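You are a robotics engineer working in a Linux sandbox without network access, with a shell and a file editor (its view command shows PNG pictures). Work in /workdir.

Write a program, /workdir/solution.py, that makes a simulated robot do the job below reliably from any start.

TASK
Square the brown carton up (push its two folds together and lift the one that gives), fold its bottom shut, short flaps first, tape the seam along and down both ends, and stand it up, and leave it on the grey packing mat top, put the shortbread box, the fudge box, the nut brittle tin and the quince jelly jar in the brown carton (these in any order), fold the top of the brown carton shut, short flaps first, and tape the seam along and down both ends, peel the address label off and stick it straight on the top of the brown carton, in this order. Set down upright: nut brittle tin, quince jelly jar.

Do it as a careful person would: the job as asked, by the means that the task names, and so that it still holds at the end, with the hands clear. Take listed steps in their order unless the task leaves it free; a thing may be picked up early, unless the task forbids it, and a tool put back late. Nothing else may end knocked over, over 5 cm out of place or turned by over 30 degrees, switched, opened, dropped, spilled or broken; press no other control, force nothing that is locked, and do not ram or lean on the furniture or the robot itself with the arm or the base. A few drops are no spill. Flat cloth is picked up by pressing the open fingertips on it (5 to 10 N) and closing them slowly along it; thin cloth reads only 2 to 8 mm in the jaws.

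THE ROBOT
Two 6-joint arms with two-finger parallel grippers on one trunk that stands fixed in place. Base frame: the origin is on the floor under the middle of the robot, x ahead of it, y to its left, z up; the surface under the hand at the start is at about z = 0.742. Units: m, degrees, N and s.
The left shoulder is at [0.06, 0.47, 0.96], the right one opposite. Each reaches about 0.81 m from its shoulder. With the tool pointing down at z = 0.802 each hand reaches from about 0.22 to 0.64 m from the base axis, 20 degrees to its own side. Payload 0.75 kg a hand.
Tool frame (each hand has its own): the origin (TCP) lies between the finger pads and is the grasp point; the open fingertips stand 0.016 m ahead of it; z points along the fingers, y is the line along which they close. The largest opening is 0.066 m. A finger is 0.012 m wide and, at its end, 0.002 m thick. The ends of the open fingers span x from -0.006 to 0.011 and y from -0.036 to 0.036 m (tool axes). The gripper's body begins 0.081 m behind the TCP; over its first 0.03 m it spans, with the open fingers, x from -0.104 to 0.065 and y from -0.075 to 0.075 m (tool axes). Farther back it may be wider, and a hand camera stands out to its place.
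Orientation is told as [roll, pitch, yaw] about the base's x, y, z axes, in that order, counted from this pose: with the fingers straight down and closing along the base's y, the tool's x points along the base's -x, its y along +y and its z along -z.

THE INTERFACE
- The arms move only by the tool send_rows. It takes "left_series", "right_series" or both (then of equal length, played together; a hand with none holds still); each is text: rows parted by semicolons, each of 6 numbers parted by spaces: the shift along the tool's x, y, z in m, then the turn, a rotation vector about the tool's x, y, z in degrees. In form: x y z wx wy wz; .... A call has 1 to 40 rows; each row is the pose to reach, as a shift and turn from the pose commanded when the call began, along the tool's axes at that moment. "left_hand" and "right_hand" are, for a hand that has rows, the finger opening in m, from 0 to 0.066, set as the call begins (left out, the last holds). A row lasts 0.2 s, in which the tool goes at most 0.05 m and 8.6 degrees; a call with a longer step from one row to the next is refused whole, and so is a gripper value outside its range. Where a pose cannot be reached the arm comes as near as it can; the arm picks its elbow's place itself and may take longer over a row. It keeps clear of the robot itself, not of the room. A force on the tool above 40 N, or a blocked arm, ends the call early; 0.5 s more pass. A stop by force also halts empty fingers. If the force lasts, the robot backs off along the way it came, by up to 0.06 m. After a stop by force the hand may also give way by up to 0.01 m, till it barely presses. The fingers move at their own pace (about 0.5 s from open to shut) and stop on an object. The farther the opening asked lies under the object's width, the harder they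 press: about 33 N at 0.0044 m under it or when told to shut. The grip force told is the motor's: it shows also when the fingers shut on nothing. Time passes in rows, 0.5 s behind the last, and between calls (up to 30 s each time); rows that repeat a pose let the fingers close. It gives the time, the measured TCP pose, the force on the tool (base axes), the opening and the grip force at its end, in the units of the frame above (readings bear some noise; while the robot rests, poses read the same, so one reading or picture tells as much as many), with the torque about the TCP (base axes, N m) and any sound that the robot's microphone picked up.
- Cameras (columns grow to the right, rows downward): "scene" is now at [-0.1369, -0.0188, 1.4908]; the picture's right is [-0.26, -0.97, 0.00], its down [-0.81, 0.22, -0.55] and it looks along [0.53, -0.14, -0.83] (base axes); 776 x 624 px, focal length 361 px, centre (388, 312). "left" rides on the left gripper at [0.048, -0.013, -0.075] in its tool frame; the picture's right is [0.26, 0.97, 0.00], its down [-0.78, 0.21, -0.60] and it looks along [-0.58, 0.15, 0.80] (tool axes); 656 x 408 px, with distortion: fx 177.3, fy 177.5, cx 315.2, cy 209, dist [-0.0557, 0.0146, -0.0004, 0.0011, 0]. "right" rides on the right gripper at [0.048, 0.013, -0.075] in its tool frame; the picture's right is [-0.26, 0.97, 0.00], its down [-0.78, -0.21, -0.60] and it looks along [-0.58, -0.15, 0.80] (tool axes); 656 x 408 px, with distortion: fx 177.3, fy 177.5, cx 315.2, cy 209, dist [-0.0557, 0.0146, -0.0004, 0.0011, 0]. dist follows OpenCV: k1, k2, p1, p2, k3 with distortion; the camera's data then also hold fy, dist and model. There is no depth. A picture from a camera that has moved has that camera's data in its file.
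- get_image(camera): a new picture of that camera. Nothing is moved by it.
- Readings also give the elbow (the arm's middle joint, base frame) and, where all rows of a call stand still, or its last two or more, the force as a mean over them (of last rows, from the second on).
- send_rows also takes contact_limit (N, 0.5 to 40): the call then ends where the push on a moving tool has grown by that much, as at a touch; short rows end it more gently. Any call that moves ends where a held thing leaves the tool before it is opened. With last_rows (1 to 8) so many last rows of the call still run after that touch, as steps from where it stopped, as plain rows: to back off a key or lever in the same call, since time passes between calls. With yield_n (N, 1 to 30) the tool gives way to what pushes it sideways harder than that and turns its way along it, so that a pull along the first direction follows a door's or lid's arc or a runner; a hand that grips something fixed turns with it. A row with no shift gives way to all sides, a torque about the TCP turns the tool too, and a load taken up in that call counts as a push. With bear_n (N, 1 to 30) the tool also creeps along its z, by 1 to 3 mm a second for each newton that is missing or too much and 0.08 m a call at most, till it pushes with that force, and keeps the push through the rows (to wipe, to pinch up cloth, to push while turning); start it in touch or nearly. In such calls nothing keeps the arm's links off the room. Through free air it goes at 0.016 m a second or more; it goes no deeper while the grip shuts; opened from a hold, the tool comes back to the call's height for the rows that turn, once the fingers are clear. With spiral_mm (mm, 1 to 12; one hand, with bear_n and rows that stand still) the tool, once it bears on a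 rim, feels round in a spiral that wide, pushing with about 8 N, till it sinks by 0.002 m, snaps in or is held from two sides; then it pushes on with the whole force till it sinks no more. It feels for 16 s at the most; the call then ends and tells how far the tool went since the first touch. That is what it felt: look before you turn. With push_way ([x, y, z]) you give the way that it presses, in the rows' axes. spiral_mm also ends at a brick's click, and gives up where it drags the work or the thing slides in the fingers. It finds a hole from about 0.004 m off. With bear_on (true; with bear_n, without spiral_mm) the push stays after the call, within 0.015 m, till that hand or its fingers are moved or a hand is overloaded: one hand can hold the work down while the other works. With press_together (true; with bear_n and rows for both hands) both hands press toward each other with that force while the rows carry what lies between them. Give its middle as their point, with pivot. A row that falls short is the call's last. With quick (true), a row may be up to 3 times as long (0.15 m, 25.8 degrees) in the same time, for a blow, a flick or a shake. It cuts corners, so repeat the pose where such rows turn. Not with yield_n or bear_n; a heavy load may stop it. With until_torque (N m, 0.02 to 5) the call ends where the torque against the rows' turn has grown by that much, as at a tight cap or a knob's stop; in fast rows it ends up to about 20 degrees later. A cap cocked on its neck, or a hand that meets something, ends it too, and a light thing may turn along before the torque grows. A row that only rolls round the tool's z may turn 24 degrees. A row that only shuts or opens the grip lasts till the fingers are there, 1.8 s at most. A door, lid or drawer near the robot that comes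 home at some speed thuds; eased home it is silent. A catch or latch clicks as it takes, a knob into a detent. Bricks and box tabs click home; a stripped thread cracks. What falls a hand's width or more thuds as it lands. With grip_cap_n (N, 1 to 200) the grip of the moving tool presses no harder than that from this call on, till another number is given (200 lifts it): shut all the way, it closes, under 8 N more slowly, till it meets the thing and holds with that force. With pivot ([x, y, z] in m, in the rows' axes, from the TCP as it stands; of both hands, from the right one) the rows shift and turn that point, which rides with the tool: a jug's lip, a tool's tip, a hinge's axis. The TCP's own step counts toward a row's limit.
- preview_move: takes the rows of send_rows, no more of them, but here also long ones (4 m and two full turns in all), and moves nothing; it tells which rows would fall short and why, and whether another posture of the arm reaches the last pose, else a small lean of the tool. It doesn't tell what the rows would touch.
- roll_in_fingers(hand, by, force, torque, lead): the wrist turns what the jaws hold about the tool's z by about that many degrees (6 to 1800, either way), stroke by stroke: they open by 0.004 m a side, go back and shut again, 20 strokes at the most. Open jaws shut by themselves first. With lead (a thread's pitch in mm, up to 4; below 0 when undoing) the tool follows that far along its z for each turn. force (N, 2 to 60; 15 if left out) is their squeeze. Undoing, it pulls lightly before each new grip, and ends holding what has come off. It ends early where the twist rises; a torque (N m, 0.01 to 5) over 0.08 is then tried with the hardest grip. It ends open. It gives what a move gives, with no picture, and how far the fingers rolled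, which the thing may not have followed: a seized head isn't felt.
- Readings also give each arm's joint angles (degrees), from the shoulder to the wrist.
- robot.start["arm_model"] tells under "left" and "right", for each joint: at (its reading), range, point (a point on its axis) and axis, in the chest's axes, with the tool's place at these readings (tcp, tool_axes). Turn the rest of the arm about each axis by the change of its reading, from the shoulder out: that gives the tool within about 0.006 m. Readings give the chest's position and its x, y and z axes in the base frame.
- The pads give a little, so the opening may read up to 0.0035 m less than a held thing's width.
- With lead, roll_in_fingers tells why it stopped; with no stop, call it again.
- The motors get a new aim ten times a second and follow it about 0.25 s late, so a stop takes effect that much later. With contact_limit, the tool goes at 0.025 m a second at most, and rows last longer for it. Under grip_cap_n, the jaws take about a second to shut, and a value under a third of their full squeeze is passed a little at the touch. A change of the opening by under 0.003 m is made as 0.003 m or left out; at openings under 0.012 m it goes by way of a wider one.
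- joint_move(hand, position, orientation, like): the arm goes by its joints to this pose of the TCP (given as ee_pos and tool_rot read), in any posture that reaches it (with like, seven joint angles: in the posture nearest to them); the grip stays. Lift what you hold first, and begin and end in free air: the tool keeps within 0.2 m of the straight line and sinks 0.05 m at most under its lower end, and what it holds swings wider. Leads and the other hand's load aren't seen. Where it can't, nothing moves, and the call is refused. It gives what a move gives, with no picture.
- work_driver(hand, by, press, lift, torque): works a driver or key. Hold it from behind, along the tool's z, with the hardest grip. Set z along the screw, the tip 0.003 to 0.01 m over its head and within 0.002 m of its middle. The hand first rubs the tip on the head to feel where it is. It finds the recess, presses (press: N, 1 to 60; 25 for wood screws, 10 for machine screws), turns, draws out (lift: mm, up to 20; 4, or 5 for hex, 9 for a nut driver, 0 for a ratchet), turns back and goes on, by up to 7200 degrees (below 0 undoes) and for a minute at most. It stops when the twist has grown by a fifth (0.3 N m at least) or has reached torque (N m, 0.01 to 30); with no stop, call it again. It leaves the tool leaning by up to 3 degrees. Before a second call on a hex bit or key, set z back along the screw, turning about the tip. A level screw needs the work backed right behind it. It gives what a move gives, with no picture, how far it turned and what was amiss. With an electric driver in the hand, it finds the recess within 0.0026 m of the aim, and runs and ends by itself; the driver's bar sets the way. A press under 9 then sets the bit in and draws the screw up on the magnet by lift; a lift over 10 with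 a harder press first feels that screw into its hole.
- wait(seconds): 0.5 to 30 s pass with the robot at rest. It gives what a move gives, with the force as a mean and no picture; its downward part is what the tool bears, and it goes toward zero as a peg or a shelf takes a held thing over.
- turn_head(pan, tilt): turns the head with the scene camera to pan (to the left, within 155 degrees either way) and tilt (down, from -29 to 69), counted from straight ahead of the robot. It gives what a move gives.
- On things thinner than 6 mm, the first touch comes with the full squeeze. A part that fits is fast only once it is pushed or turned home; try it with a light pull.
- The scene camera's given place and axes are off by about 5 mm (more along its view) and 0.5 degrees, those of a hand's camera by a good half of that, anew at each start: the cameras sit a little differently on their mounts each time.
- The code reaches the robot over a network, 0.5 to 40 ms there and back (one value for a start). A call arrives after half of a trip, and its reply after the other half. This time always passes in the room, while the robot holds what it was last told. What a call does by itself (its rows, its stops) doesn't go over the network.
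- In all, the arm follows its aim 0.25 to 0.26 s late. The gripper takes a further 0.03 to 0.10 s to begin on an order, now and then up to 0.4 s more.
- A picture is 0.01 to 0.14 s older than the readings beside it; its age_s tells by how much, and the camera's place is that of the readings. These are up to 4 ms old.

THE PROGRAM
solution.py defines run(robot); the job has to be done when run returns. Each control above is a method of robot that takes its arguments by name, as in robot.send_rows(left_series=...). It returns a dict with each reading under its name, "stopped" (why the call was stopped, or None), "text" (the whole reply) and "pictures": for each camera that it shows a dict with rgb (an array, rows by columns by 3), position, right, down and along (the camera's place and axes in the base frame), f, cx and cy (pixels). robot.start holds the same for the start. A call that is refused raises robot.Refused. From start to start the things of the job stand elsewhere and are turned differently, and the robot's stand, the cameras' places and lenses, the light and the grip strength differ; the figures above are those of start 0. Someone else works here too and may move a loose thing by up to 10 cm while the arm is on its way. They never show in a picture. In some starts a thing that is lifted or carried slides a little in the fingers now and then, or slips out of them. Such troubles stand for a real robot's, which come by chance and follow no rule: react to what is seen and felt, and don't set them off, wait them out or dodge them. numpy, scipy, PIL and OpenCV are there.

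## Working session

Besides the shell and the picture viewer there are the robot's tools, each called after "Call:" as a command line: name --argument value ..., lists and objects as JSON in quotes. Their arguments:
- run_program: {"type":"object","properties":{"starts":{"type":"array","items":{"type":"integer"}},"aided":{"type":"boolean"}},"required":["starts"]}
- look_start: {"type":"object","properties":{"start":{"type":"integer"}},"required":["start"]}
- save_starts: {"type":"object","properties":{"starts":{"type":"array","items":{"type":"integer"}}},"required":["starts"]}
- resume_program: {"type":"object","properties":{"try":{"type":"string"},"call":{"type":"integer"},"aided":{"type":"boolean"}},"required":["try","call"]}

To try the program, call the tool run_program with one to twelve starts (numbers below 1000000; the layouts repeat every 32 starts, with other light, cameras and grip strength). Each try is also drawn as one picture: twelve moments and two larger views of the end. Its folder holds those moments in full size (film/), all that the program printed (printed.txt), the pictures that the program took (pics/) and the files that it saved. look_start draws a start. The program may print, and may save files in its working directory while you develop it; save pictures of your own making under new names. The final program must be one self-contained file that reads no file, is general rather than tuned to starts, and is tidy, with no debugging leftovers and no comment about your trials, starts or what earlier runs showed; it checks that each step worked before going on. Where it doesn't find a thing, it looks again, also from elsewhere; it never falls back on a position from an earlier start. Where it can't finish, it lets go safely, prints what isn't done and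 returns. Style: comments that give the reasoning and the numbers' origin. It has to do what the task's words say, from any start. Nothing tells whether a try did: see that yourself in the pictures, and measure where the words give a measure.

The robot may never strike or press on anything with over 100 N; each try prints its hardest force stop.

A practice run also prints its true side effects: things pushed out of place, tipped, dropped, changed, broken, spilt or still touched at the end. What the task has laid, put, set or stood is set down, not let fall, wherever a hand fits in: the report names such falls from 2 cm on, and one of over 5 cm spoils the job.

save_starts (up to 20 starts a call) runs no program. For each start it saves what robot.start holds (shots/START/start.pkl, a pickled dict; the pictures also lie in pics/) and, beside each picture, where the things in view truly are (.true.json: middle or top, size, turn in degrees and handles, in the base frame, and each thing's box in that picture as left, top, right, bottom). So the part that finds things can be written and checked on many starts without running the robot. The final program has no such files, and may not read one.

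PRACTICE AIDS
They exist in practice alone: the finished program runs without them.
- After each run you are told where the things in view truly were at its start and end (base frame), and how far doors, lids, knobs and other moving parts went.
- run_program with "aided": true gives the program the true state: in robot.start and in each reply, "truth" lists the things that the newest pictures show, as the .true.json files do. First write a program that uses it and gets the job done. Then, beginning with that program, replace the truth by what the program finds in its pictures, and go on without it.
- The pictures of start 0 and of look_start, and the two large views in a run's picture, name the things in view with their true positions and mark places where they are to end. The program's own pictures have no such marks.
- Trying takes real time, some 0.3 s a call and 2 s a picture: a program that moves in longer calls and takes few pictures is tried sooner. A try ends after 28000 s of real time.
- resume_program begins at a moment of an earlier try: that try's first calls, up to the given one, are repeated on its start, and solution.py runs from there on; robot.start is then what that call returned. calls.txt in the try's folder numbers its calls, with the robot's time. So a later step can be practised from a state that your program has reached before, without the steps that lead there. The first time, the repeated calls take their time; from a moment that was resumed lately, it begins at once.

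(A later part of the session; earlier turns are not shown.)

```bash
cd /workdir && cat dev/job1.py
```

```text
# ---------------------------------------------------------------- putting the carton up

PARK = {"left": (vec(0.28, 0.40, 1.08), aim(-15, 10)), "right": (vec(0.28, -0.48, 1.08), aim(0, 10))}


def raised(pose, by):
    return pose[0] + by * EZ, pose[1]


def backed(pose, by):
    return pose[0] - by * pose[1][:, 2], pose[1]


def park(b, *hands):
    for hand in hands:
        b.jump(hand, *PARK[hand], like=solve_joints(hand, *PARK[hand]))


def feel_mat(b, hand, point, R, tip):
    """The height at which this fingertip reads when it is on the mat beside `point`."""
    b.move(hand, put((*point[:2], MAT + 0.02), R, tip))
    b.move(hand, put((*point[:2], MAT + 0.004), R, tip), step=0.006)
    if not b.press(hand, -EZ, 0.03):
        raise Stuck("the %s hand does not find the mat" % hand)
    return b.where(hand, tip)[2]


def drag_flat(b, carton, target, obstacles):
    """Slide the flat carton to `target` under two fingertips: they hold better on it than it does on the mat."""
    plan = {}
    for hand, along in (("left", -0.13), ("right", 0.12)):
        def drag_the_carton(tilt, near):
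            spots = [pose.centre + pose.R @ vec(along, 0.004, near) for pose in (carton, target)]
            R = aim(heading(spots[0] - SHOULDER[hand]), tilt)
            start, end = (put(spot, R, fingertip()) for spot in spots)
            return [raised(start, 0.12), raised(start, 0.015), raised(start, -0.012), raised(end, -0.012), raised(end, 0.1)]
        option, q = choose(hand, drag_the_carton, product((15, 30, 42), (0.03, 0.08, -0.03)), obstacles)
        plan[hand] = drag_the_carton(*option)
        b.jump(hand, *plan[hand][0], like=q)
    b.move_both([{hand: plan[hand][1] for hand in HANDS}], {hand: 0.0 for hand in HANDS})
    for hand in HANDS:
        if not b.press(hand, -EZ, 0.04, 0.006):
            raise Stuck("the %s hand does not find the flat carton" % hand)
    show(b, 'pressed')
    b.move_both([{hand: (b.goal(hand)[0] + plan[hand][3][0] - plan[hand][2][0], None) for hand in HANDS}], step=0.008)
    show(b, 'dragged')
    b.move_both([{hand: plan[hand][4] for hand in HANDS}])
    return target


def open_flat(b, carton, obstacles):
    along, near = carton.R[:, 0], carton.R[:, 2]
    ahead = heading(-near)
    ledge = carton.corner(0) + PIN_AT * along + (HINGE[0] + FLAP) * near

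    def pin_the_ledge(turned, tilt):
        R = edgewise(ahead + turned, tilt, -1)
        return [put(ledge + 0.02 * near + 0.1 * EZ, R, lower_tip(R, 0))] + [
            put(ledge + d * near - 0.015 * EZ, R, lower_tip(R, 0)) for d in (0.02, -0.012)]

    pin, q = choose("left", pin_the_ledge, product((0, -10, -20), (41, 38, 35)), obstacles, 6)
    above, (_, RL), _ = pin_the_ledge(*pin)
    left_tip = lower_tip(RL, 0)

    def on_the_wall(angle, turned, floor=MAT, out=0.0):
        azimuth, tilt = ahead + turned + min(angle, 60) / 3, 45 + 0.6 * min(angle, 50)
        slope = max(angle, math.degrees(math.atan2(cos(tilt), sin(tilt) * sin(azimuth - ahead))))
        point = carton.corner(1) + 0.03 * near + along * (SHORT * cos(angle) - 0.025 * cos(slope) + BOARD * sin(angle) + out)
        point[2] = floor + max(0.003, SHORT * sin(angle) - 0.025 * sin(slope))
        R = edgewise(azimuth, tilt, 1)
        return put(point, R, lower_tip(R, 0.06))

    def lift_the_fold(turned):
        start = on_the_wall(0, turned, out=0.04)
        return [raised(start, 0.12), start] + [on_the_wall(angle, turned) for angle in range(0, 111, 10)]

    (turned,), q_right = choose("right", lift_the_fold, product((50, 40, 60)), obstacles, 4)
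    b.jump("right", *lift_the_fold(turned)[0], like=q_right)
    b.jump("left", *above, like=q)
    b.move_both([{}], {"left": 0.0, "right": 0.06})
    p, RR = on_the_wall(0, turned, out=0.04)
    floor = feel_mat(b, "right", p + RR @ lower_tip(RR, 0.06), RR, lower_tip(RR, 0.06))
    b.move("right", on_the_wall(0, turned, floor + 0.003, 0.04))
    mat = feel_mat(b, "left", ledge + 0.02 * near, RL, left_tip)
    height = 0.0075
    for attempt in range(4):
        b.move("left", put((*(ledge + 0.03 * near)[:2], mat + height), RL, left_tip), step=0.01)
        b.glide("left", -0.042 * near)
        log('mat', mat, floor, 'hover', b.where('left', left_tip)[2] - mat); show(b, 'nudged')
        b.move("left", put((*(ledge - 0.015 * near)[:2], mat - 0.01), RL, left_tip), step=0.005)
        level = b.where('left', left_tip)[2] - mat
        log('ledge', level); show(b, 'pin')
        if FAKE or 0.0015 < level < 0.006: break
        height += 0.002 if level < 0.0015 else -0.002
        b.shift("left", 0.035 * EZ)
        b.shift("left", 0.04 * near)
        carton = look(b, carton); along, near = carton.R[:, 0], carton.R[:, 2]
        ledge = carton.corner(0) + PIN_AT * along + (HINGE[0] + FLAP) * near
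    carton = look(b, carton)
    along, near = carton.R[:, 0], carton.R[:, 2]
    b.move("right", on_the_wall(0, turned, floor + 0.001, 0.04))
    b.move("right", on_the_wall(0, turned, floor + 0.001, 0.008), step=0.005); show(b, 'under')
    b.move("right", *[on_the_wall(angle, turned, floor) for angle in (10, 20, 30)], step=0.006); show(b, 'th30')
    if not FAKE and true_box().skew < 10: raise Stuck('no open')
    b.move("right", *[on_the_wall(angle, turned, floor) for angle in range(40, 111, 10)], step=0.012); show(b, 'th110')
    b.wait(5)
    b.move("right", *[on_the_wall(angle, turned, floor) for angle in range(100, 39, -10)], step=0.02)
    b.move_both([{"right": backed(b.goal("right"), 0.05), "left": raised(backed(b.goal("left"), 0.05), 0.01)}])
    b.move_both([{hand: raised(b.goal(hand), 0.12) for hand in HANDS}]); show(b, 'free')
    park(b, "left")
    return carton.but(skew=42.0, centre=carton.corner(0) + carton.R @ (LONG * EX + SHORT * flat(42)) / 2)


def turning(start, end, gap=0.008):
    """Poses of the carton from one rest to another, just clear of the mat in between."""
    poses = []
    for p, R in between((start.centre, start.R), (end.centre, end.R), 9):
        carton = end.but(centre=p, R=R)
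        poses.append(carton.but(centre=p + (MAT + gap - carton.lowest()) * EZ))
    return poses


def flap_grip(carton, i, swing, side, offset, bend=0.0):
    """Jaws on flap i, bent outward by `bend`; the fingers cross its edge `swing` off square."""
    hinge, way, normal = carton.flap(i, carton.flaps[i] - bend)
    edge = carton.wall(i)[1]
    return hinge + way * (FLAP - 0.02) + edge * offset, tool(edge * sin(swing) - way * cos(swing), normal, edge * side)


def carry_by_flap(b, carton, flaps, target, obstacles, offset=0.0, hand="right", lift=0.008):
    def carry_the_carton(i, swing, side, bend):
        # The carton's weight bends the flap by 5 degrees.
        start, end = (flap_grip(pose, i, swing, side, offset, bend) for pose in (carton, target))
        return ([raised(backed(start, 0.06), 0.04), backed(start, 0.06), start]
                + [flap_grip(pose, i, swing, side, offset, 5 if lift else bend) for pose in turning(carton, target, lift)]
                + [end, backed(end, 0.07)])

    options = [(i, swing, side, bend) for swing, bend, side, i in product((0, 15, -15, 25, -25, 35, -35), (0,) if lift else (0, 20), (1, -1), flaps)
               if carton(outline(*flap_grip(carton, i, swing, side, offset, bend))).min() > 0.008]
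    option, q = choose(hand, carry_the_carton, options, obstacles, 10, -3 if lift else 4)
    route = carry_the_carton(*option)
    b.jump(hand, *route[0], like=q)
    b.move(hand, *route[1:3], jaws=0.05); show(b, 'astride')
    b.grip(hand, 0.0); show(b, 'grip')
    b.move(hand, *route[3:-2], step=0.02, swing=4); show(b, 'over')
    b.move(hand, route[-2], step=0.005); show(b, 'down')
    b.grip(hand, 0.04); show(b, 'let go')
    b.move(hand, route[-1]); show(b, 'away')
    return target


def slide(b, carton, x, y, yaw, obstacles, flaps=range(4)):
    """Slide and turn the standing carton by a pinched flap, in stages where the wrist cannot do it in one."""
    for _ in range(4):
        way, turned = vec(x, y, carton.centre[2]) - carton.centre, wrap(yaw - carton.yaw, 180)
        if np.linalg.norm(way) < 0.015 and abs(turned) < 5:
            break
        for share, hand in product((1, 0.6, 0.3), ("right", "left")):
            try:
                carton = carry_by_flap(b, carton, flaps, carton.but(centre=carton.centre + share * way, R=rz(carton.yaw + share * turned)),
                                       obstacles, hand=hand, lift=0)
            except Stuck:
                continue
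            park(b, hand)
            carton = look(b, carton)
            break
    return carton


def push_folds(b, carton, hold):
    """Push the two sharp corners of the standing carton together, to the creases' stop at 135 degrees."""
    def at_corner(hand, skew, tilt, out=0.0):
        share = np.clip((skew - carton.skew) / (135 - carton.skew), 0, 1)
        shape = carton.but(skew=skew)
        i = 0 if hand == "left" else 2
        inward = shape.yaw + skew / 2 + 90 * i
        point = shape.corner(i) + flat(inward) * ((0.026 * cos(skew / 2) - BOARD) / sin(skew / 2) - out) + 0.02 * EZ
        return put(point, aim(inward - 12 * share, tilt), fingertip())

    skews = np.linspace(carton.skew, 138, 10)
    tilts = {}
    for hand in HANDS:
        def push_a_fold(tilt):
            start = at_corner(hand, carton.skew, tilt, 0.06)
            return [raised(start, 0.15), start] + [at_corner(hand, skew, tilt) for skew in skews]
        (tilts[hand],), q = choose(hand, push_a_fold, product((60, 50, 70, 40)))
        b.jump(hand, *push_a_fold(tilts[hand])[0], like=q)

    def both(skew, out=0.0):
        return {hand: at_corner(hand, skew, tilts[hand], out) for hand in HANDS}

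    b.move_both([both(carton.skew, 0.06)], {hand: 0.05 for hand in HANDS}); show(b, 'beside')
    b.move_both([both(skew) for skew in skews[:5]], step=0.008); show(b, 'mid')
    b.move_both([both(skew) for skew in skews[5:]], step=0.008); show(b, 'over')
    b.wait(hold); show(b, 'held')
    b.move_both([both(skew) for skew in skews[::-1]], step=0.012); show(b, 'eased')
    b.move_both([{hand: raised(b.goal(hand), 0.15) for hand in HANDS}]); show(b, 'free')
    return carton.but(skew=90.0)


def side_of(carton, flaps, hand):
    """Which of these flaps faces this hand's side."""
    return max(flaps, key=lambda i: carton.wall(i)[2] @ (EY if hand == "left" else -EY))


def on_flap(carton, i, angle, R, tip, out=0.0, push=False):
    """A fingertip on flap i at this angle; it slides toward the hinge so as not to go deep."""
    hinge, way, normal = carton.flap(i, angle)
    lever = np.interp(angle, (0, 90, 135), (0.058, 0.055, 0.045))
    pose = put(hinge + way * lever + normal * (0.005 + out), R, tip)
    return pushing(pose, -normal * flap_torque(i, angle - carton.flaps[i]) / lever) if push else pose


def flap_torque(i, bend):
    """What a flap's hinge resists with (N m), as felt: stiff for 25 degrees, then yielding."""
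    return np.sign(bend) * np.interp(abs(bend), (0, 25, 100), (0, 0.13, 0.27)) * (1.45, 1.0)[i % 2]


def fold_short_flaps(b, carton, hold, over, obstacles=()):
    plan, obstacles = {}, [carton.folded(135, 1, 3), *obstacles]
    for hand in HANDS:
        i = side_of(carton, (1, 3), hand)
        first = carton.flaps[i]

        def fold_a_short_flap(last, turned, roll):
            def at(angle, out=0.0, push=False):
                R = aim(heading(-carton.wall(i)[2]) + turned, np.interp(angle, (-55, 0, 40, 120), (72, 55, 55, last)), roll)
                return on_flap(carton, i, angle, R, fingertip(), out, push)
            away = backed(at(first, 0.012), 0.04)
            return ([raised(away, 0.06), away, at(first, 0.012)] + [at(angle, push=True) for angle in np.linspace(first, over, 11)]
                    + [at(min(over, 90) - 15, 0.005), raised(backed(at(min(over, 90) - 15), 0.05), 0.03)])
        option, q = choose(hand, fold_a_short_flap, product((30, 40), (0, 12, -12), (180, 0)), obstacles, 8)
        plan[hand] = fold_a_short_flap(*option)
        obstacles = obstacles + [other_hand(*[pose[:2] for pose in plan[hand][-4:]])]
        b.jump(hand, *plan[hand][0], like=q)
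    route = [dict(zip(HANDS, poses)) for poses in zip(plan["left"], plan["right"])]
    b.move_both(route[1:3], {hand: 0.04 for hand in HANDS}); show(b, 'beside')
    for w in route[3:-2]:
        b.move_both([w], step=0.008); show(b, 'fold')
    snap(b, 'over')
    b.wait(hold); show(b, 'held')
    b.move_both(route[-2:], step=0.02); show(b, 'free')
    return carton.folded(0.57 * over, 1, 3)


def plan_long_fold(carton, hand, obstacles):
    i = side_of(carton, (0, 2), hand)
    first = carton.flaps[i]

    def fold_a_long_flap(turned, tilt, roll):
        def at(angle, out=0.0, push=False):
            R = aim(heading(-carton.wall(i)[2]) + turned, np.interp(angle, (-55, 0), (tilt + 17, tilt)), roll)
            return on_flap(carton, i, angle, R, fingertip(), out, push)
        away = backed(at(first, 0.012), 0.04)
        return ([raised(away, 0.06), away, at(first, 0.012)] + [at(angle, push=True) for angle in np.linspace(first, 90, 9)]
                + [at(60, 0.005), raised(backed(at(60), 0.05), 0.03)])
    option, q = choose(hand, fold_a_long_flap, product((0, 20, -20, 40, -40), (55, 45), (180, 0)), [carton.folded(90, 0, 1, 2, 3), *obstacles], 15)
    return fold_a_long_flap(*option), q


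def fold_long_flaps(b, carton, hold=3, obstacles=()):
    """Both hands fold a long flap each, face to face so that the carton stays put. They spring half back."""
    plan = {}
    for hand in HANDS:
        plan[hand], q = plan_long_fold(carton, hand, obstacles)
        obstacles = [*obstacles, other_hand(*[pose[:2] for pose in plan[hand][-3:]])]
        b.jump(hand, *plan[hand][0], like=q)
    route = [dict(zip(HANDS, poses)) for poses in zip(plan["left"], plan["right"])]
    b.move_both(route[1:3], {hand: 0.0 for hand in HANDS}); show(b, 'beside')
    b.move_both(route[3:-2], step=0.008)
    b.wait(hold); show(b, 'held')
    b.move_both(route[-2:], step=0.02); show(b, 'free')
    return carton.folded(55, 0, 2)


def fold_over_short_flaps(b, carton, obstacles):
    """Short flaps that stand above level jam the long ones, so the open right hand holds both down between its fingers' flanks."""
    left, q_left = plan_long_fold(carton, "left", obstacles)
    inward = -carton.wall(side_of(carton, (0, 2), "right"))[2]

    def hold_both_short_flaps(tilt, roll):
        low = put(carton.centre - 0.03 * inward + (HINGE[1] - 0.024) * EZ, aim(heading(inward), tilt, roll), fingertip())
        return [raised(low, 0.14), raised(low, 0.06), low]

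    option, q = choose("right", hold_both_short_flaps, product((18, 10, 0), (0, 180)), [carton, other_hand(*[pose[:2] for pose in left[6:10]])])
    wedge = hold_both_short_flaps(*option)
    b.jump("left", *left[0], like=q_left)
    b.jump("right", *wedge[0], like=q)
    b.move_both([{"left": left[1], "right": wedge[1]}, {"left": left[2]}], {"left": 0.0, "right": 0.066})
    b.settle("right"); show(b, 'above')
    b.move("right", wedge[2], step=0.006); show(b, 'wedge')
    b.move("left", *left[3:10], step=0.008); show(b, 'left')
    b.move("right", wedge[0], jaws=0.04); show(b, 'out')
    b.move("left", *left[10:12], step=0.008); show(b, 'left')
    right, q = plan_long_fold(carton, "right", [*obstacles, other_hand(left[11][:2])])
    b.jump("right", *right[0], like=q)
    b.move("right", *right[1:3], jaws=0.0)
    b.move("right", *right[3:12], step=0.008); show(b, 'right')
    b.move("left", *left[-2:], step=0.02)
    hold_shut(b, carton, [other_hand(right[-3][:2])])
    b.move("right", *right[-2:], step=0.02); show(b, 'free')
    return carton.folded(90, 0, 1, 2, 3)


def lid(carton):
    """The middle of the shut end's outside, and the way along its seam toward the robot."""
    return carton.centre + (HINGE[0] + BOARD / 2) * EZ, carton.R[:, 0] * -np.sign(carton.R[0, 0])


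def hold_shut(b, carton, obstacles):
    """The left hand presses both long flaps down near the robot's end, a finger either side of the seam."""
    top, seam = lid(carton)

    def hold_both_flaps(turned, tilt, roll):
        R = aim(heading(seam) + 180 - turned, tilt, roll)
        return [pushing(put(top + 0.06 * seam + z * EZ, R, fingertip()), -force * EZ)
                for z, force in ((0.09, 0), (0.05, 0), (0.02, 6), (0, 17))]

    option, q = choose("left", hold_both_flaps, product((35, 45), (50, 42, 35), (180, 0)), [carton.folded(90, 0, 1, 2, 3), *obstacles], 8)
    route = hold_both_flaps(*option)
    b.jump("left", *route[0][:2], like=q)
    b.move("left", route[1], jaws=0.066)
    b.settle("left"); show(b, 'above')
    b.move("left", *route[2:], step=0.008); show(b, 'holding')


def crease(b, hand, carton, i, hold=3):
    """Squeeze a half-folded short flap against the inside of its wall, so that it springs back to level."""
    hinge, along, out = carton.flap(i)[0], *carton.wall(i)[1:]

    def crease_a_flap(lean, side):
        R = tool(along * side * sin(lean) - EZ * cos(lean), out, along * side)
        point = hinge - 0.008 * out + along * side * (0.015 + 0.001 * lean)
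        return [put(point + height * EZ, R, fingertip()) for height in (0.1, 0.045, 0.02, 0, -0.015, -0.03, -0.03)]

    option, q = choose(hand, crease_a_flap, product((10, 20, 28), (1, -1)), [carton.folded(150, 1, 3)], 8)
    route = crease_a_flap(*option)
    b.jump(hand, *route[0], like=q)
    b.move(hand, route[1], jaws=0.06); show(b, 'above')
    b.follow([{hand: pose} for pose in route[2:]], 0.02, step=0.008)
    for w in (0.04, 0.03, 0.02, 0.012, 0.0):
        b.grip(hand, w); show(b, 'w'); log(b.now[hand + '_finger_force'])
    b.wait(hold)
    b.relax(hand)
    b.grip(hand, 0.05); show(b, 'open')
    b.move(hand, route[0]); show(b, 'free')
```

```bash
cd /workdir && cat dev/job2.py dev/e26.py dev/job3.py dev/e18.py dev/e20.py
```

```text
# ---------------------------------------------------------------- the tape gun
# The gun's frame: origin in the roll's middle, x toward the roller, z along the roll's axle.

ROLLER, ROLLER_RADIUS = vec(0.110, -0.058, 0), 0.0125
GUN_GRIP = vec(-0.088, -0.027, -0.006)


GUN_HOLD = (GUN_GRIP, aim(0, -17, 180))  # the tool in the gun's frame


def gun_pose(roller, travel, rake):
    """The gun with its roller's middle at `roller` and its handle raised by `rake` from the way of travel."""
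    x, y = -travel * cos(rake) - EZ * sin(rake), EZ * cos(rake) - travel * sin(rake)
    return put(roller, np.column_stack([x, y, np.cross(x, y)]), ROLLER)


def grip_handle(b, roll, yaw, reverse):
    p, R = roll + rz(yaw) @ GUN_GRIP, aim(yaw, 0, reverse)
    b.jump("right", p + 0.12 * EZ, R, like=solve_joints("right", p, R))
    b.move("right", (p + 0.06 * EZ, R), jaws=0.045)
    b.settle("right")
    b.move("right", (p, R), step=0.015)
    b.grip("right", 0.0); show(b, 'grip')


def turn_gun(b, roll, yaw, to):
    grip_handle(b, roll, yaw, 0)
    b.move("right", *[(roll + rz(a) @ GUN_GRIP, aim(a, 0)) for a in np.linspace(yaw, to, 5)], step=0.01)
    b.grip("right", 0.045)
    b.shift("right", 0.1 * EZ); show(b, 'turned')


def take_gun(b, roll, yaw):
    to = heading(roll + rz(yaw) @ GUN_GRIP - SHOULDER["right"]) + 24
    if to > yaw:
        turn_gun(b, roll, yaw, to)
        yaw = to
    grip_handle(b, roll, yaw, 180)
    b.move("right", *[(b.goal("right")[0] + (0.2 * sin(a) * EZ + 0.1 * (1 - cos(a)) * flat(yaw)), None) for a in range(15, 91, 15)], step=0.02)
    b.shift("right", 0.08 * EZ); show(b, 'up')
    for q in ((-25, 10, 70, 0, 90, 80), (-25, 10, 85, 0, 40, 0), (-25, 10, 90, 0, -15, 0), (-25, 10, 90, 0, -85, 0), (-10, 10, 90, 0, -35, 0)):
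        b.by_joints("right", vec(*q))


def lay_gun(b, roll, yaw):
    for q in ((-15, 10, 90, 0, -15, 0), (-25, 10, 85, 0, 40, 0), (-25, 10, 70, 0, 90, 80)):
        b.by_joints("right", vec(*q))
    p, R = roll + rz(yaw) @ GUN_GRIP, aim(yaw, 0, 180)
    route = [(p + 0.2 * sin(a) * EZ + 0.1 * (1 - cos(a)) * flat(yaw), R) for a in range(75, -1, -15)]
    b.jump("right", route[0][0] + 0.06 * EZ, R, like=solve_joints("right", p, R)); show(b, 'hanging')
    b.move("right", *route, step=0.015); show(b, 'down')
    b.grip("right", 0.045)
    b.shift("right", 0.1 * EZ); show(b, 'laid')


def tape_stations(last_rake):
    """The roller's way up the far wall, along the seam toward the robot and down the near wall.

    Each station is (along the seam, above the lid, rake, push along the seam, push upward). The tape
    takes from about 6 N on. The rakes keep the roll, the blade and the hand off the carton.
    """
    edge, r = LONG / 2 + BOARD, ROLLER_RADIUS
    wall = edge + r
    return ([(-wall - 0.04, 0.05, 105, 0, 0), (-wall - 0.012, -0.05, 118, 0, 0)],
            [(-wall, -0.05, 118, 4, 1)] + [(-wall, z, 118, 8, 2) for z in (-0.05, -0.035, -0.02, -0.005)]
            + [(-wall - 0.004, 0.004, 116, 0, 0), (-edge - 0.006, r + 0.006, 105, 0, 0), (-edge + 0.008, r + 0.006, 62, 0, 0)],
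            [(-edge + 0.008, r, 62, 0.5, -6)] + [(s, r, 62, 1, -10) for s in np.linspace(-edge + 0.008, -0.03, 4)],
            [(s, r, np.interp(s, (-0.03, 0.1), (62, 40)), 1, -10) for s in (0, 0.03, 0.06, 0.085, edge - 0.006)],
            [(edge, r + 0.004, last_rake, 0, 0), (wall + 0.008, r + 0.004, last_rake, 0, 0), (wall + 0.006, -0.006, last_rake, 0, 0),
             (wall, -0.006, last_rake, -4, 0), (wall, -0.008, last_rake, -8, 0)] + [(wall, z, last_rake, -8, -2) for z in (-0.02, -0.035, -0.05)],
            [(wall + 0.01, -0.05, last_rake + 6, 0, 0), (edge + 0.05, 0, 45, 0, 0), (edge + 0.06, 0.07, 45, 0, 0)])


class TapeGun:
    """The gun in the right hand. It shifts in the fingers with every push, so the hand's camera keeps track of it."""

    def __init__(self, carton, hold=GUN_HOLD):
        self.top, self.seam = lid(carton)
        self.hold = hold  # the tool in the gun's frame while nothing pushes

    def pose_for(self, s, z, rake, along, up):
        force = along * self.seam + up * EZ
        p, R = gun_pose(self.top + s * self.seam + z * EZ, self.seam, rake)
        across = R @ unit(np.cross(ROLLER - GUN_GRIP, EZ))
        give = np.interp(force @ across, (-7, -4, 4, 7), (-0.014, -0.004, 0.004, 0.014))  # the handle rocks between the narrow fingers
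        return pushing(placed((p + give * across, R), self.hold), force, relative(self.hold, (ROLLER, np.eye(3)))[0])

    def roll(self, b, stations):
        """Go from station to station; how often the tape was heard to pay out."""
        rips = 0
        for station in stations:
            b.move("right", self.pose_for(*station), step=0.006 if any(station[3:]) else 0.012, swing=4)
            rips += b.now["text"].count("rip,") + b.now["text"].count("heard: rip")
            p, R = see_hold(b, self, station)
            self.hold = p, R @ rz(heading(R[0]))
        return rips


look = true_carton
K = [0]
def see_hold(b, gun, station):
    top, t = gun.top, gun.seam; left = np.cross(t, EZ); tool_now = b.pose('right'); K[0] += 1
    g = true_gun(b, placed(tool_now, relative(gun.hold, (np.zeros(3), np.eye(3)))), 's%02d' % K[0]); h = relative(g, tool_now)
    if not FAKE: snap(b, 'g%02d' % K[0], 'right'); pickle.dump((g, h), open('h%02d.pkl' % K[0], 'wb'))
    r = g[0] + g[1] @ ROLLER - top; arm = b.arm['right']
    log('#%d want %.3f %.3f F%s got s%.3f y%.3f z%.3f rake %.0f lean %.0f skew %.0f' % (b.robot.n, *station[:2], station[3:], r @ t, r @ left, r[2], math.degrees(math.atan2(-g[1][2, 0], -g[1][:, 0] @ t)), math.degrees(g[1][2, 2]), math.degrees(g[1][:, 2] @ t)), (1000 * (relative(h, (ROLLER, np.eye(3)))[0] - relative(GUN_HOLD, (ROLLER, np.eye(3)))[0])).round(), b.force('right').round(), '' if FAKE else true_box().centre.round(3)); return h
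def peer(b, point, facing, obstacles):
    CAM = {'left': (vec(0.048, -0.013, -0.075), vec(-0.58, 0.15, 0.80)), 'right': (vec(0.048, 0.013, -0.075), vec(-0.58, -0.15, 0.80))}
    for hand in ('right', 'left'):
        def look_at_it(side, rise, far, az, tilt, roll):
            R = aim(heading(point - SHOULDER[hand]) + az, tilt, roll)
            return [put(point + far * (flat(heading(facing) + side) * cos(rise) + EZ * sin(rise)), R, CAM[hand][0])]
        def sees(o):
            p, R = look_at_it(*o)[0]; d = unit(R.T @ (point - p) - CAM[hand][0]); return d @ CAM[hand][1] > cos(35) and d[0] < -0.6 and p[2] > 0.86
        try: o, q = choose(hand, look_at_it, filter(sees, product((0, 25, -25, 50, -50), (45, 55), (0.19, 0.23), (0, 45, -45, 90, -90), (10, 30, 50), range(-150, 180, 30))), obstacles, 8, 3)
        except Stuck: continue
        b.jump(hand, *look_at_it(*o)[0], like=q); b.grip(hand, 0.066); return hand
def run(robot):
    b = setup(robot, False); m = (0.46, -0.16); ob = [true_feeder(), post(m[0] + 0.05, m[1] - 0.29, 0.055, 0.80)]
    try:
        c = b.mem['c']; gun = TapeGun(c, b.mem['hold']); top, t = lid(c); left = np.cross(t, EZ)
        parts = tape_stations(36); gun.hold = see_hold(b, gun, parts[0][0])
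        for part in parts[:3]: log('rips', gun.roll(b, part))
        b.move('left', raised(b.goal('left'), 0.03), step=0.01); b.shift('left', 0.09 * left + 0.03 * EZ)
        log('rips', gun.roll(b, parts[3]))
        R = aim(heading(t) + 120, 55, 180 if b.goal('left')[1][2, 0] > 0 else 0); route = [put(top + y * left + z * EZ, R, fingertip()) for y, z in ((0.09, 0.05), (0.055, 0.02), (0.055, 0))]
        b.move('left', *route[:2], jaws=0.0); b.move('left', route[2], pushing(route[2], -14 * EZ), step=0.005); show(b, 'pressed')
        log('rips', gun.roll(b, parts[4]))
        b.move('right', *[gun.pose_for(*st)[0] for st in parts[5]]); b.shift('right', -0.12 * left)
        b.move('left', route[1], route[0]); lay_gun(b, *b.mem['gun']); park(b, *HANDS); snap(b, 'M'); c = look(b, c); show(b, 'M')
        h = peer(b, top - 0.114 * t - 0.03 * EZ, -t, [c, *ob]); snap(b, 'far', h); park(b, h); b.mem['c'] = c; mark(b, 'M')
    except Stuck as e: log('STUCK', e)


# ---------------------------------------------------------------- turning the carton over

def tumble(b, carton, end, obstacles):
    """Clamp the long walls between both hands' fingertips and roll the carton a quarter turn away from the robot."""
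    across = carton.wall(side_of(carton, (0, 2), "left"))[2]
    near = np.cross(EZ, across)
    way = [(pose.centre, pose.R) for pose in (carton, *turning(carton, end, 0.012), end)]
    plan = {}
    for hand, out in (("left", across), ("right", -across)):
        # Fingertips hold on a wall only while they lie about level, so they lean 12 degrees at most.
        def roll_the_carton(lean, phase, roll):
            side = EZ * cos(phase) + near * sin(phase)
            R = tool(-out * cos(lean) - side * sin(lean), np.cross(out, side), out) @ rz(roll)
            middle = carton.centre + 0.005 * EZ + 0.02 * near + out * (SHORT / 2 + BOARD)
            beside, on = (relative(way[0], put(middle + out * gap, R, fingertip())) for gap in (0.02, 0.001))
            return ([raised(placed(way[0], beside), 0.13), placed(way[0], beside)]
                    + [pushing(placed(frame, on), -8 * frame[1] @ carton.R.T @ out) for frame in way]
                    + [placed(way[-1], beside), raised(placed(way[-1], beside), 0.13)])

        option, q = choose(hand, roll_the_carton, product((12, 4), (45, 65, 25, 90), (0, 180)), obstacles)
        plan[hand] = roll_the_carton(*option), q
    for hand, (route, q) in plan.items():
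        b.jump(hand, *route[0], like=q)
    route = [dict(zip(HANDS, poses)) for poses in zip(plan["left"][0], plan["right"][0])]
    b.move_both(route[1:2], {hand: 0.04 for hand in HANDS})
    b.settle(*HANDS); show(b, 'beside')
    b.move_both([{hand: pose[:2] for hand, pose in route[2].items()}, route[2]], step=0.006); show(b, 'clamped')
    b.move_both(route[3:7], step=0.012, swing=4); show(b, 'half')
    b.move_both(route[7:-3], step=0.012, swing=4); show(b, 'over')
    b.move_both(route[-3:-2], step=0.004); show(b, 'down')
    b.move_both(route[-2:-1], step=0.008)
    b.move_both(route[-1:]); show(b, 'free')
    return end


def steer(b, carton, target, obstacles):
    """Slide the squared carton to `target`, caged at two opposite corners between the open fingers."""
    way = [(pose.centre, pose.R) for pose in (carton, target)]
    first = max(range(4), key=lambda i: unit(carton.corner(i) - carton.centre) @ flat(105))
    plan = {}
    for hand, i in (("left", first), ("right", first + 2)):
        inward, diagonal = carton.yaw + 45 + 90 * i, unit(carton.centre - carton.corner(i))

        def steer_the_carton(tilt, turned):
            R = aim(inward + turned, tilt)
            beside, on = (relative(way[0], put(carton.corner(i) + depth * flat(inward) + 0.01 * EZ, R, fingertip()))
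                          for depth in (-0.015, 0.02))
            return ([raised(placed(way[0], beside), 0.14), placed(way[0], beside), placed(way[0], on)]
                    + [pushing(placed(frame, on), 4 * frame[1] @ carton.R.T @ diagonal) for frame in way]
                    + [placed(way[1], beside), raised(placed(way[1], beside), 0.14)])

        option, q = choose(hand, steer_the_carton, product((50, 60, 40, 70), (0, 10, -10)), [carton, target, *obstacles])
        plan[hand] = steer_the_carton(*option), q
    for hand, (route, q) in plan.items():
        b.jump(hand, *route[0], like=q)
    route = [dict(zip(HANDS, poses)) for poses in zip(plan["left"][0], plan["right"][0])]
    b.move_both(route[1:2], {hand: 0.05 for hand in HANDS}); show(b, 'beside')
    b.move_both(route[2:4], step=0.007, swing=2); show(b, 'caged')
    b.move_both(route[4:-2], step=0.007, swing=2); show(b, 'steered')
    b.move_both(route[-2:-1], step=0.01)
    b.move_both(route[-1:]); show(b, 'free')
    return target


def tipped(carton, x, y, yaw):
    """The carton after a quarter turn away from the robot, its length having pointed along `yaw`."""
    across = carton.wall(side_of(carton, (0, 2), "left"))[2]
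    return carton.but(centre=(x, y, 0), R=rz(yaw + 90 - heading(across)) @ turn(90 * across) @ carton.R).grounded()


def spread(b, carton, flaps, obstacles, to=-98):
    """Bend two facing flaps outward, both at once so that the light carton does not tip."""
    plan = {}
    for hand in HANDS:
        i = side_of(carton, flaps, hand)

        def spread_a_flap(tilt, turned, roll):
            R = aim(heading(carton.flap(i)[0] - SHOULDER[hand]) + turned, tilt, roll)

            def at(angle, gap=0.0):
                hinge, way, normal = carton.flap(i, angle)
                lever = np.interp(-angle, (0, 45, 90), (0.064, 0.05, 0.044))
                pose = put(hinge + way * lever - normal * (0.005 + gap), R, fingertip())
                return pushing(pose, 0 * EZ if gap else -normal * FLAP_SPRING[i % 2] * angle / lever)
            return ([raised(at(0, 0.02), 0.06), at(0, 0.02)] + [at(angle) for angle in np.linspace(0, to, 7)]
                    + [at(angle, 0.005) for angle in (-70, -45)] + [raised(at(-45, 0.005), 0.1)])
        others = [other_hand(*[pose[:2] for pose in plan["left"][1:3]])] if plan else []
        option, q = choose(hand, spread_a_flap, product((15, 25, 35), (0, 40, -40), (0, 180, 90, -90)), [carton.folded(to, *flaps), *obstacles, *others])
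        plan[hand] = spread_a_flap(*option)
        b.jump(hand, *plan[hand][0], like=q)
    route = [dict(zip(HANDS, poses)) for poses in zip(plan["left"], plan["right"])]
    b.move_both(route[1:2], {hand: 0.0 for hand in HANDS})
    b.settle(*HANDS); show(b, 'inside')
    for w in route[2:-3]:
        b.move_both([w], step=0.008); show(b, 'out')
    b.wait(1)
    b.move_both(route[-3:], step=0.015); show(b, 'free')
    return carton.folded(0.7 * (to + 22), *flaps)


FLAP_SPRING = (0.007, 0.005)  # N m a degree, long and short flaps


look = true_carton
def run(robot):
    b = setup(robot, False, 341); m = (0.46, -0.16); posts = true_posts(m); inject(b)
    try:
        if FAKE: park(b, *HANDS)
        c = look(b, on_end(0.424, -0.152, -33, 89).folded(90, 0, 1, 2, 3)); show(b, 'H')
        c = steer(b, c, c.but(centre=(0.42, -0.13, c.centre[2]), R=rz(-15)), posts); park(b, *HANDS); c = look(b, c); show(b, 'S'); mark(b, 'S')
        e = tumble(b, c, tipped(c, 0.43, -0.13, -10), posts); park(b, *HANDS); snap(b, 'I1'); c = look(b, e); show(b, 'I1'); b.mem['c'] = c; mark(b, 'I1')
        if np.linalg.norm(turn_between(c.R, e.R)) > 25: raise Stuck('I1')
        c = flipped(c); t = on_end(0.44, -0.14, -20, legs=0); t = max((t, half_turned(t)), key=lambda k: np.trace(k.R.T @ c.R))
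        e = carry_by_flap(b, c, [i for i in range(4) if c.wall(i)[2][2] > -0.5], t, posts); park(b, 'right'); snap(b, 'I2'); c = look(b, e); show(b, 'I2'); b.mem['c'] = c; mark(b, 'I2')
        if c.R[2, 2] < 0.9 or c.flaps[0] > 45: raise Stuck('I2')
        c = spread(b, c, (1, 3), posts); park(b, *HANDS); snap(b, 'J1'); c = look(b, c); show(b, 'J1')
        c = spread(b, c, (0, 2), posts); park(b, *HANDS); snap(b, 'J2'); c = look(b, c); show(b, 'J2'); b.mem['c'] = c; mark(b, 'J')
    except Stuck as e: log('STUCK', e)


look = true_carton
def run(robot):
    b = setup(robot, False); m = (0.46, -0.16); posts = true_posts(m)
    try:
        c = look(b, b.mem['c']); show(b, 'I2')
        c = spread(b, c, (1, 3), posts); park(b, *HANDS); c = look(b, c); show(b, 'J1')
        c = spread(b, c, (0, 2), posts); park(b, *HANDS); snap(b, 'J2'); c = look(b, c); show(b, 'J2'); b.mem['c'] = c; mark(b, 'J')
    except Stuck as e: log('STUCK', e)
```

```bash
cd /workdir && cat dev/job4.py dev/e22.py dev/job5.py dev/e27.py dev/e11.py dev/e15.py
```

```text
# ---------------------------------------------------------------- the goods

SIZES = {"nut brittle tin": (0.051, 0.051, 0.062), "quince jelly jar": (0.048, 0.048, 0.058),
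         "fudge box": (0.075, 0.05, 0.036), "shortbread box": (0.11, 0.046, 0.04), "label feeder": (0.12, 0.118, 0.075)}


class Thing:
    """A box or can that stands at (x, y) on `floor`, its length along `yaw`."""

    def __init__(self, name, x, y, yaw=0.0, floor=TABLE, lean=0.0):
        self.name, self.foot, self.yaw, self.size = name, vec(x, y, floor), yaw, vec(*SIZES[name])
        self.lean = lean  # about its length, while it is being set down
        self.round = self.size[0] == self.size[1]
        self.top = self.foot + self.size[2] * EZ

    def __call__(self, points):
        """The thing as an obstacle."""
        x, y, z = np.abs((points - self.foot) @ rz(self.yaw)).T
        half, above = self.size / 2, points[:, 2] - self.top[2]
        return outside(np.hypot(x, y) - half[0], above) if self.round else outside(x - half[0], y - half[1], above)

    def rim(self):
        """Points round its foot."""
        ring = np.array([flat(a) for a in range(0, 360, 15)])
        ring = ring if self.round else (ring * 1.5).clip(-1, 1)
        return self.foot + (ring * self.size / 2) @ rz(self.yaw).T

    def azimuths(self, hand):
        """The ways in which the fingers may lean with the jaws across its width, the handiest first."""
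        reach = heading(self.foot - SHOULDER[hand])
        return [reach + a for a in (0, 30, -30, 60, -60, 90, -90)] if self.round else [reach + wrap(self.yaw - reach, 180)]

    def grasp(self, azimuth, tilt, roll):
        """High up, so that the gripper's rail stays above the carton's walls."""
        lean = turn(self.lean * flat(self.yaw))
        height = self.size[2] - (0.008 if self.round else 0.004)
        return self.foot + lean[:, 2] * height + abs(sin(self.lean)) * self.size[1] / 2 * EZ, lean @ aim(azimuth, tilt, roll)


def finger_room(pose, opening, obstacles):
    """Room (m) around the fingers, wedges that widen by 17 degrees outward and by 13 and 24 to their sides."""
    points = np.array([(x, side * (opening / 2 + 0.003 + 0.3 * back), 0.016 - back) for back in np.arange(0, 0.08, 0.015)
                       for x in (-0.006 - 0.23 * back, 0.002, 0.011 + 0.44 * back) for side in (1, -1)])
    return min(solid(pose[0] + points @ pose[1].T).min() for solid in obstacles)


def plan_move(hand, thing, targets, obstacles, over, tilts):
    """A route that takes a thing to one of these places with its foot as high as `over`; None if there is none."""
    def fits(pose, opening):
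        return (overreach(hand, *pose) < 0 and finger_room(pose, opening, obstacles) > 0.003
                and rate_route(hand, [pose], obstacles, least=3)[1] is not None)

    def options():
        for tilt, roll in product(tilts, (0, 180)):
            picks = [a for a in thing.azimuths(hand) if fits(thing.grasp(a, tilt, roll), 0.066)]
            for target in targets if picks else ():
                drops = [a for a in target.azimuths(hand) if fits(target.grasp(a, tilt, roll), thing.size[1] + 0.006)]
                yield from product([target], picks[:2], drops[:2], [tilt], [roll], (0, 18))

    def move_a_thing(target, pick, drop, tilt, roll, lean):
        start, end = thing.grasp(pick, tilt, roll), target.grasp(drop, tilt, roll)
        up = [(raised(pose, over - at.foot[2])[0], aim(azimuth, tilt + lean, roll)) for pose, at, azimuth in ((start, thing, pick), (end, target, drop))]
        return [up[0], raised(start, 0.05), start, raised(start, 0.05), *up, raised(end, 0.07), end, raised(end, 0.07), up[1]]

    try:
        option, q = choose(hand, move_a_thing, options(), obstacles, 8, 1)
    except Stuck:
        return None
    return hand, thing, option[0], move_a_thing(*option), q


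def move_thing(b, hand, thing, target, route, q):
    b.jump(hand, *route[0], like=q)
    b.move(hand, route[1], jaws=0.066)
    b.settle(hand); show(b, 'above')
    b.move(hand, route[2], step=0.015)
    b.grip(hand, 0.0); show(b, 'grip')
    b.holding = True
    b.move(hand, *route[3:7], step=0.025)
    b.settle(hand); show(b, 'over')
    b.move(hand, raised(route[7], 0.02), step=0.015)
    b.move(hand, raised(route[7], -0.004), step=0.004, contact_limit=10); show(b, 'down')
    b.holding = False
    b.grip(hand, thing.size[1] + 0.007)
    b.move(hand, *route[8:], step=0.02); show(b, 'free')


def slots(carton, name, packed):
    """Free places for a thing in the carton: cans on the bare floor between the short flaps, boxes on those flaps."""
    yaw = wrap(carton.yaw, 180)
    spots = (((0, -0.026, BOARD, 0), (0, 0.038, BOARD, 0)) if Thing(name, 0, 0).round
             else ((0.066, 0, 2 * BOARD, -11), (-0.066, 0, 2 * BOARD, 11)))
    places = [Thing(name, *(carton.centre + rz(yaw) @ vec(x, y, 0))[:2], yaw + 90, MAT + floor, lean) for x, y, floor, lean in spots]
    return [place for place in places if all(other(place.rim()).min() > 0 for other in packed)]


def free_spots(thing, mat, obstacles):
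    """Places on the table beside the mat, the nearest to the robot's middle first."""
    spots = [Thing(thing.name, x, y, heading(vec(x, y, 0) - SHOULDER["right"]) + turned)
             for x in mat[0] + np.arange(-0.14, 0.1, 0.025) for y in mat[1] + np.arange(0, 0.34, 0.025)
             for turned in ((0,) if thing.round else (15, 45, -15))]
    spots = [spot for spot in spots if spot.rim()[:, 0].min() > mat[0] - 0.185
             and all(solid(spot.rim() + z * EZ).min() > 0.03 for solid in obstacles for z in (0.01, 0.11, 0.15))]
    return sorted(spots, key=lambda spot: np.linalg.norm(spot.foot[:2] - (0.2, 0)))


INTO_CARTON, ON_TABLE = (0.91, (8, 0, 16, 24)), (0.825, (8, 20, 32, 45))


def plan_packing(carton, loose, packed, mat, obstacles):
    """The next move: a thing goes straight into the carton, or to a spot from which the right hand can take it there."""
    def around(thing):
        return [carton, *obstacles, *packed, *[other for other in loose if other is not thing]]

    # The boxes go in first: the taller cans would leave the fingers no room beside them.
    due = [thing for thing in loose if not thing.round] or loose
    for thing, hand in product(due, ("right", "left")):
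        if plan := plan_move(hand, thing, slots(carton, thing.name, packed), around(thing), *INTO_CARTON):
            return plan, True
    crowding = [thing for thing in loose if thing not in due and min(box(thing.rim()).min() for box in due) < 0.03]
    for thing in due + crowding:
        for spot in free_spots(thing, mat, around(thing))[:40]:
            if plan_move("right", spot, slots(carton, thing.name, packed), around(thing), *INTO_CARTON):
                for hand in HANDS:
                    if plan := plan_move(hand, thing, [spot], around(thing), *ON_TABLE):
                        return plan, False
    raise Stuck("no hand can bring the %s to the carton" % loose[0].name)


look = true_carton
def true_things(b, old=None):
    if FAKE and old: return old
    FAKE or b.picture('scene')
    return [Thing(k, *TRUTH[k]['centre'][:2], TRUTH[k]['yaw'], TRUTH[k]['centre'][2] - SIZES[k][2] / 2) for k in ([t.name for t in old] if old is not None else list(SIZES)[:4])]
def run(robot):
    b = setup(robot, False, 498); inject(b); m = (0.46, -0.16); ob = [true_feeder(), post(m[0] + 0.05, m[1] - 0.29, 0.055, 0.80)]
    try:
        if FAKE: park(b, *HANDS)
        c = look(b, on_end(0.449, -0.243, -15, legs=0).folded(-54, 0, 1, 2, 3)); show(b, 'J'); loose = true_things(b); loose, packed = loose[:2], loose[2:]
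        while loose:
            (hand, th, to, route, q), done = plan_packing(c, loose, packed, m, ob); SHOW[:] = [th.name]; log(hand, th.name, th.foot, to.foot, to.yaw)
            move_thing(b, hand, th, to, route, q); park(b, hand); i = loose.index(th)
            if done: loose.pop(i); packed.append(to)
            else: loose[i] = to
            loose = true_things(b, loose) if loose else []; c = look(b, c); show(b, 'after')
        snap(b, 'K'); SHOW[:] = []; b.mem['c'] = c; mark(b, 'K')
        c = slide(b, c, 0.44, -0.14, -98, ob); show(b, 'turned'); b.mem['c'] = c; mark(b, 'L0')
        c = fold_short_flaps(b, c, 1, 134, ob); park(b, *HANDS); c = look(b, c); show(b, 'L1'); b.mem['c'] = c; mark(b, 'L1')
    except Stuck as e: log('STUCK', e)


# ---------------------------------------------------------------- the label

LABEL, OVERHANG, FEEDER_TOP = vec(0.114, 0.076), 0.024, 0.815
BITE = 0.012  # how far the fingertips reach over the label's end


def peel_label(b, middle, yaw, obstacles):
    """Pinch the overhanging end and lift it at 45 degrees; `yaw` points from that end along the label."""
    along = flat(yaw)
    bar = middle - (LABEL[0] / 2 - OVERHANG) * along

    def peel_the_label(tilt, side):
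        def at(peeled, angle):
            free = OVERHANG - BITE + peeled
            return put(bar + (peeled - free * cos(angle)) * along + free * sin(angle) * EZ, edgewise(yaw, min(tilt, 90 - angle), side), fingertip())
        start = at(0, 0)
        return ([raised(backed(start, 0.05), 0.06), backed(start, 0.04), start, at(0, 20)]
                + [at(peeled, min(45, 25 + 1000 * peeled)) for peeled in np.arange(0.01, 0.111, 0.02)] + [raised(at(0.11, 45), 0.06)])

    option, q = choose("left", peel_the_label, product((78, 73), (1, -1)), obstacles, 8)
    route = peel_the_label(*option)
    b.jump("left", *route[0], like=q)
    b.move("left", route[1], jaws=0.03)
    b.settle("left"); see(b, 'before')
    b.move("left", route[2], step=0.01)
    b.settle("left"); see(b, 'astride')
    b.grip("left", 0.0); see(b, 'grip')
    for k, pose in enumerate(route[3:]):
        b.move("left", pose, step=0.005, swing=3); see(b, 'peel%d' % k)
    return option[1]


def stick_label(b, carton, side, obstacles):
    """Lower the label on the lid's left half, free end first; the right hand rubs it on before the left lets go."""
    top, seam = lid(carton)
    middle, free = top + 0.03 * np.cross(seam, EZ), LABEL[0] - BITE

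    def lay_the_label(tilt):
        def at(angle):
            point = middle + (free * cos(angle) - LABEL[0] / 2) * seam + (free * sin(angle) + 0.003) * EZ
            return put(point, edgewise(heading(-seam), tilt + 0.3 * angle, side), fingertip())
        return [raised(at(28), 0.05)] + [at(angle) for angle in (28, 22, 15, 8, 0)] + [backed(at(0), 0.04), raised(backed(at(0), 0.06), 0.08)]

    option, q = choose("left", lay_the_label, product((68, 62)), [carton, *obstacles], 8)
    route = lay_the_label(*option)

    def rub_the_label(turned, tilt, roll):
        R = aim(heading(-seam) + 90 - turned, tilt, roll)
        return [put(middle + s * seam + z * EZ, R, fingertip()) for s in (-0.045, 0.045) for z in (0.1, 0)]

    option, q_right = choose("right", rub_the_label, product((0, 15, -15), (25, 40), (0, 180)), [carton, *obstacles], 8)
    R = rub_the_label(*option)[0][1]

    def dab(*spots):
        for s in spots:
            pose = put(middle + s * seam, R, fingertip())
            b.move("right", raised(pose, 0.012), jaws=0.04)
            b.move("right", pose, pushing(pose, -8 * EZ), step=0.005); see(b, 'dab%d' % (1000 * s))
            b.move("right", raised(pose, 0.012))

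    b.jump("left", *route[0], like=q)
    b.settle("left"); see(b, 'over')
    for k, pose in enumerate(route[1:6]):
        b.move("left", pose, step=0.005); see(b, 'lay%d' % k)
    b.jump("right", *rub_the_label(*option)[0], like=q_right)
    dab(-0.03)
    b.grip("left", 0.008); see(b, 'open')
    b.move("left", route[6], step=0.006); see(b, 'back')
    b.move("left", route[7]); see(b, 'away')
    dab(0, 0.03)
    b.shift("right", 0.1 * EZ)


look = true_carton
def see(b, tag):
    if FAKE: return
    snap(b, tag + '_l', 'left'); snap(b, tag); x = TRUTH['address label']
    log('#%d' % b.robot.n, tag, 'stale' * (x['n'] != TRUTH['n']), x['centre'], x['size'], x['yaw'], x['tilt'], x['foot_top_z'], 'tip', b.where('left', fingertip()).round(3), (b.lag('left') * 1000).round(), b.force('left').round(), b.opening('left'))
def run(robot):
    b = setup(robot, False); m = (0.46, -0.16); ob = [true_feeder(), post(m[0] + 0.05, m[1] - 0.29, 0.055, 0.80)]
    try:
        c = b.mem['c']; x = static()['address label']
        side = peel_label(b, vec(*x['centre']), x['yaw'] + 90, [c, *ob]); b.mem['side'] = side; mark(b, 'N1')
        p = b.goal('left')[0] + vec(-0.05, -0.05, 0)
        for tilt in (70, 20):
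            b.move('left', (p, edgewise(-27, tilt, side))); b.wait(2); see(b, 'hang%d' % tilt)
        log([k for k in TRUTH if 'label' in k])
    except Stuck as e: log('STUCK', e)


look = true_carton
PIN_AT = 0.11
def run(robot):
    b = setup(robot); m = TRUTH['grey packing mat top']['top']
    park(b, *HANDS)
    if not FAKE: b.picture('scene')
    posts = [(*TRUTH[k]['centre'][:2], 0.04, 0.80) for k in ('nut brittle tin', 'fudge box')] + [(m[0] + 0.05, m[1] - 0.29, 0.055, 0.80)]
    try:
        c = lying(m[0], m[1], -90, 2)
        if FAKE:
            i = TRUTH['brown carton inside']; c = lying(*(vec(*i['top']) + rz(i['yaw']) @ vec(0.075, 0.045, 0))[:2], i['yaw'], 2)
        c = look(b, c); show(b, 'flat')
        c = drag_flat(b, c, lying(0.50, m[1] + 0.0, -100 if m[1] > -0.2 else -112, 2), posts); park(b, *HANDS); c = look(b, c); show(b, 'A')
        c = look(b, open_flat(b, c, posts)); show(b, 'B')
        c = carry_by_flap(b, c, 2, on_end(0.42, min(m[1] + 0.02, -0.08), -100, 50), posts, 0.03); park(b, 'right'); c = look(b, c); show(b, 'C')
        c = push_folds(b, c, 5); park(b, *HANDS); c = look(b, c); show(b, 'D')
        c = fold_short_flaps(b, c, 3); park(b, *HANDS); c = look(b, c); show(b, 'E'); snap(b, 'E')
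    except Stuck as e: log('STUCK', e)


look = true_carton
def run(robot):
    b = setup(robot, False, 167); m = (0.46, -0.16); posts = true_posts(m)
    park(b, *HANDS)
    try:
        c = look(b, on_end(0.428, -0.145, -26, 87).folded(100, 1, 3)); show(b, 'F')
        c = fold_long_flaps(b, c); park(b, *HANDS); snap(b, 'G'); c = look(b, c); show(b, 'G'); b.mem['c'] = c; mark(b, 'G')
        g = TRUTH['red tape gun']; take_gun(b, vec(*g['centre']) + rz(g['yaw']) @ vec(0.0305, 0.009, 0), g['yaw']); mark(b, 'gun')
        hold_shut(b, c, 0.06); snap(b, 'held'); snap(b, 'held_l', 'left')
        c = look(b, c); top, t = lid(c); hold = [GUN_HOLD]
        def at(s, z, rake): return placed(gun_pose(top + s * t + z * EZ, t, rake), hold[0])
        def measure(name=None):
            tool_now = b.pose('right'); g = true_gun(b, placed(tool_now, relative(hold[0], (np.zeros(3), np.eye(3)))), name); hold[0] = relative(g, tool_now)
            r = g[0] + g[1] @ ROLLER - top; show(b, 'roller s%.4f side%.4f z%.4f rake %.0f' % (r @ t, r @ np.cross(EZ, t), r[2], math.degrees(math.atan2(-g[1][2, 0], -g[1][:, 0] @ t))))
        e = 0.114 + ROLLER_RADIUS
        def tape(): return [at(-e - 0.04, 0.04, 100), at(-e - 0.02, -0.05, 105), at(-e, -0.05, 105), at(-e, 0, 105), at(-0.114, 0.012, 85), at(-0.08, 0.012, 60), at(0.114, 0.012, 40), at(e, 0, 25), at(e, -0.05, 25)]
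        _, q = choose('right', tape, [()], [c.folded(90, 0, 1, 2, 3)])
        b.jump('right', *tape()[0], like=q); b.move('right', tape()[0]); b.settle('right'); measure()
        b.move('right', tape()[1]); b.settle('right'); measure(); b.move('right', tape()[1]); b.settle('right'); measure('t0')
        b.mem.update(c=c, hold=hold[0]); mark(b, 'ready')
        for k, w in enumerate([(-e - 0.004, -0.05, 105), (-e + 0.008, -0.05, 105), (-e + 0.015, -0.05, 105)] + [(-e + 0.015, z, 105) for z in (-0.04, -0.03, -0.02, -0.01)] + [(-e + 0.012, 0, 105), (-0.112, 0.003, 100), (-0.10, 0.002, 95), (-0.085, 0.002, 90), (-0.07, 0.002, 85), (-0.055, 0.002, 80), (-0.04, 0.002, 75), (-0.02, 0.002, 75)]):
            b.move('right', at(*w), step=0.006, swing=3); measure('u%d' % k if k in (2, 8, 11, 14) else None)
        b.mem.update(c=c, hold=hold[0]); mark(b, 'mid')
    except Stuck as e: log('STUCK', e)
```

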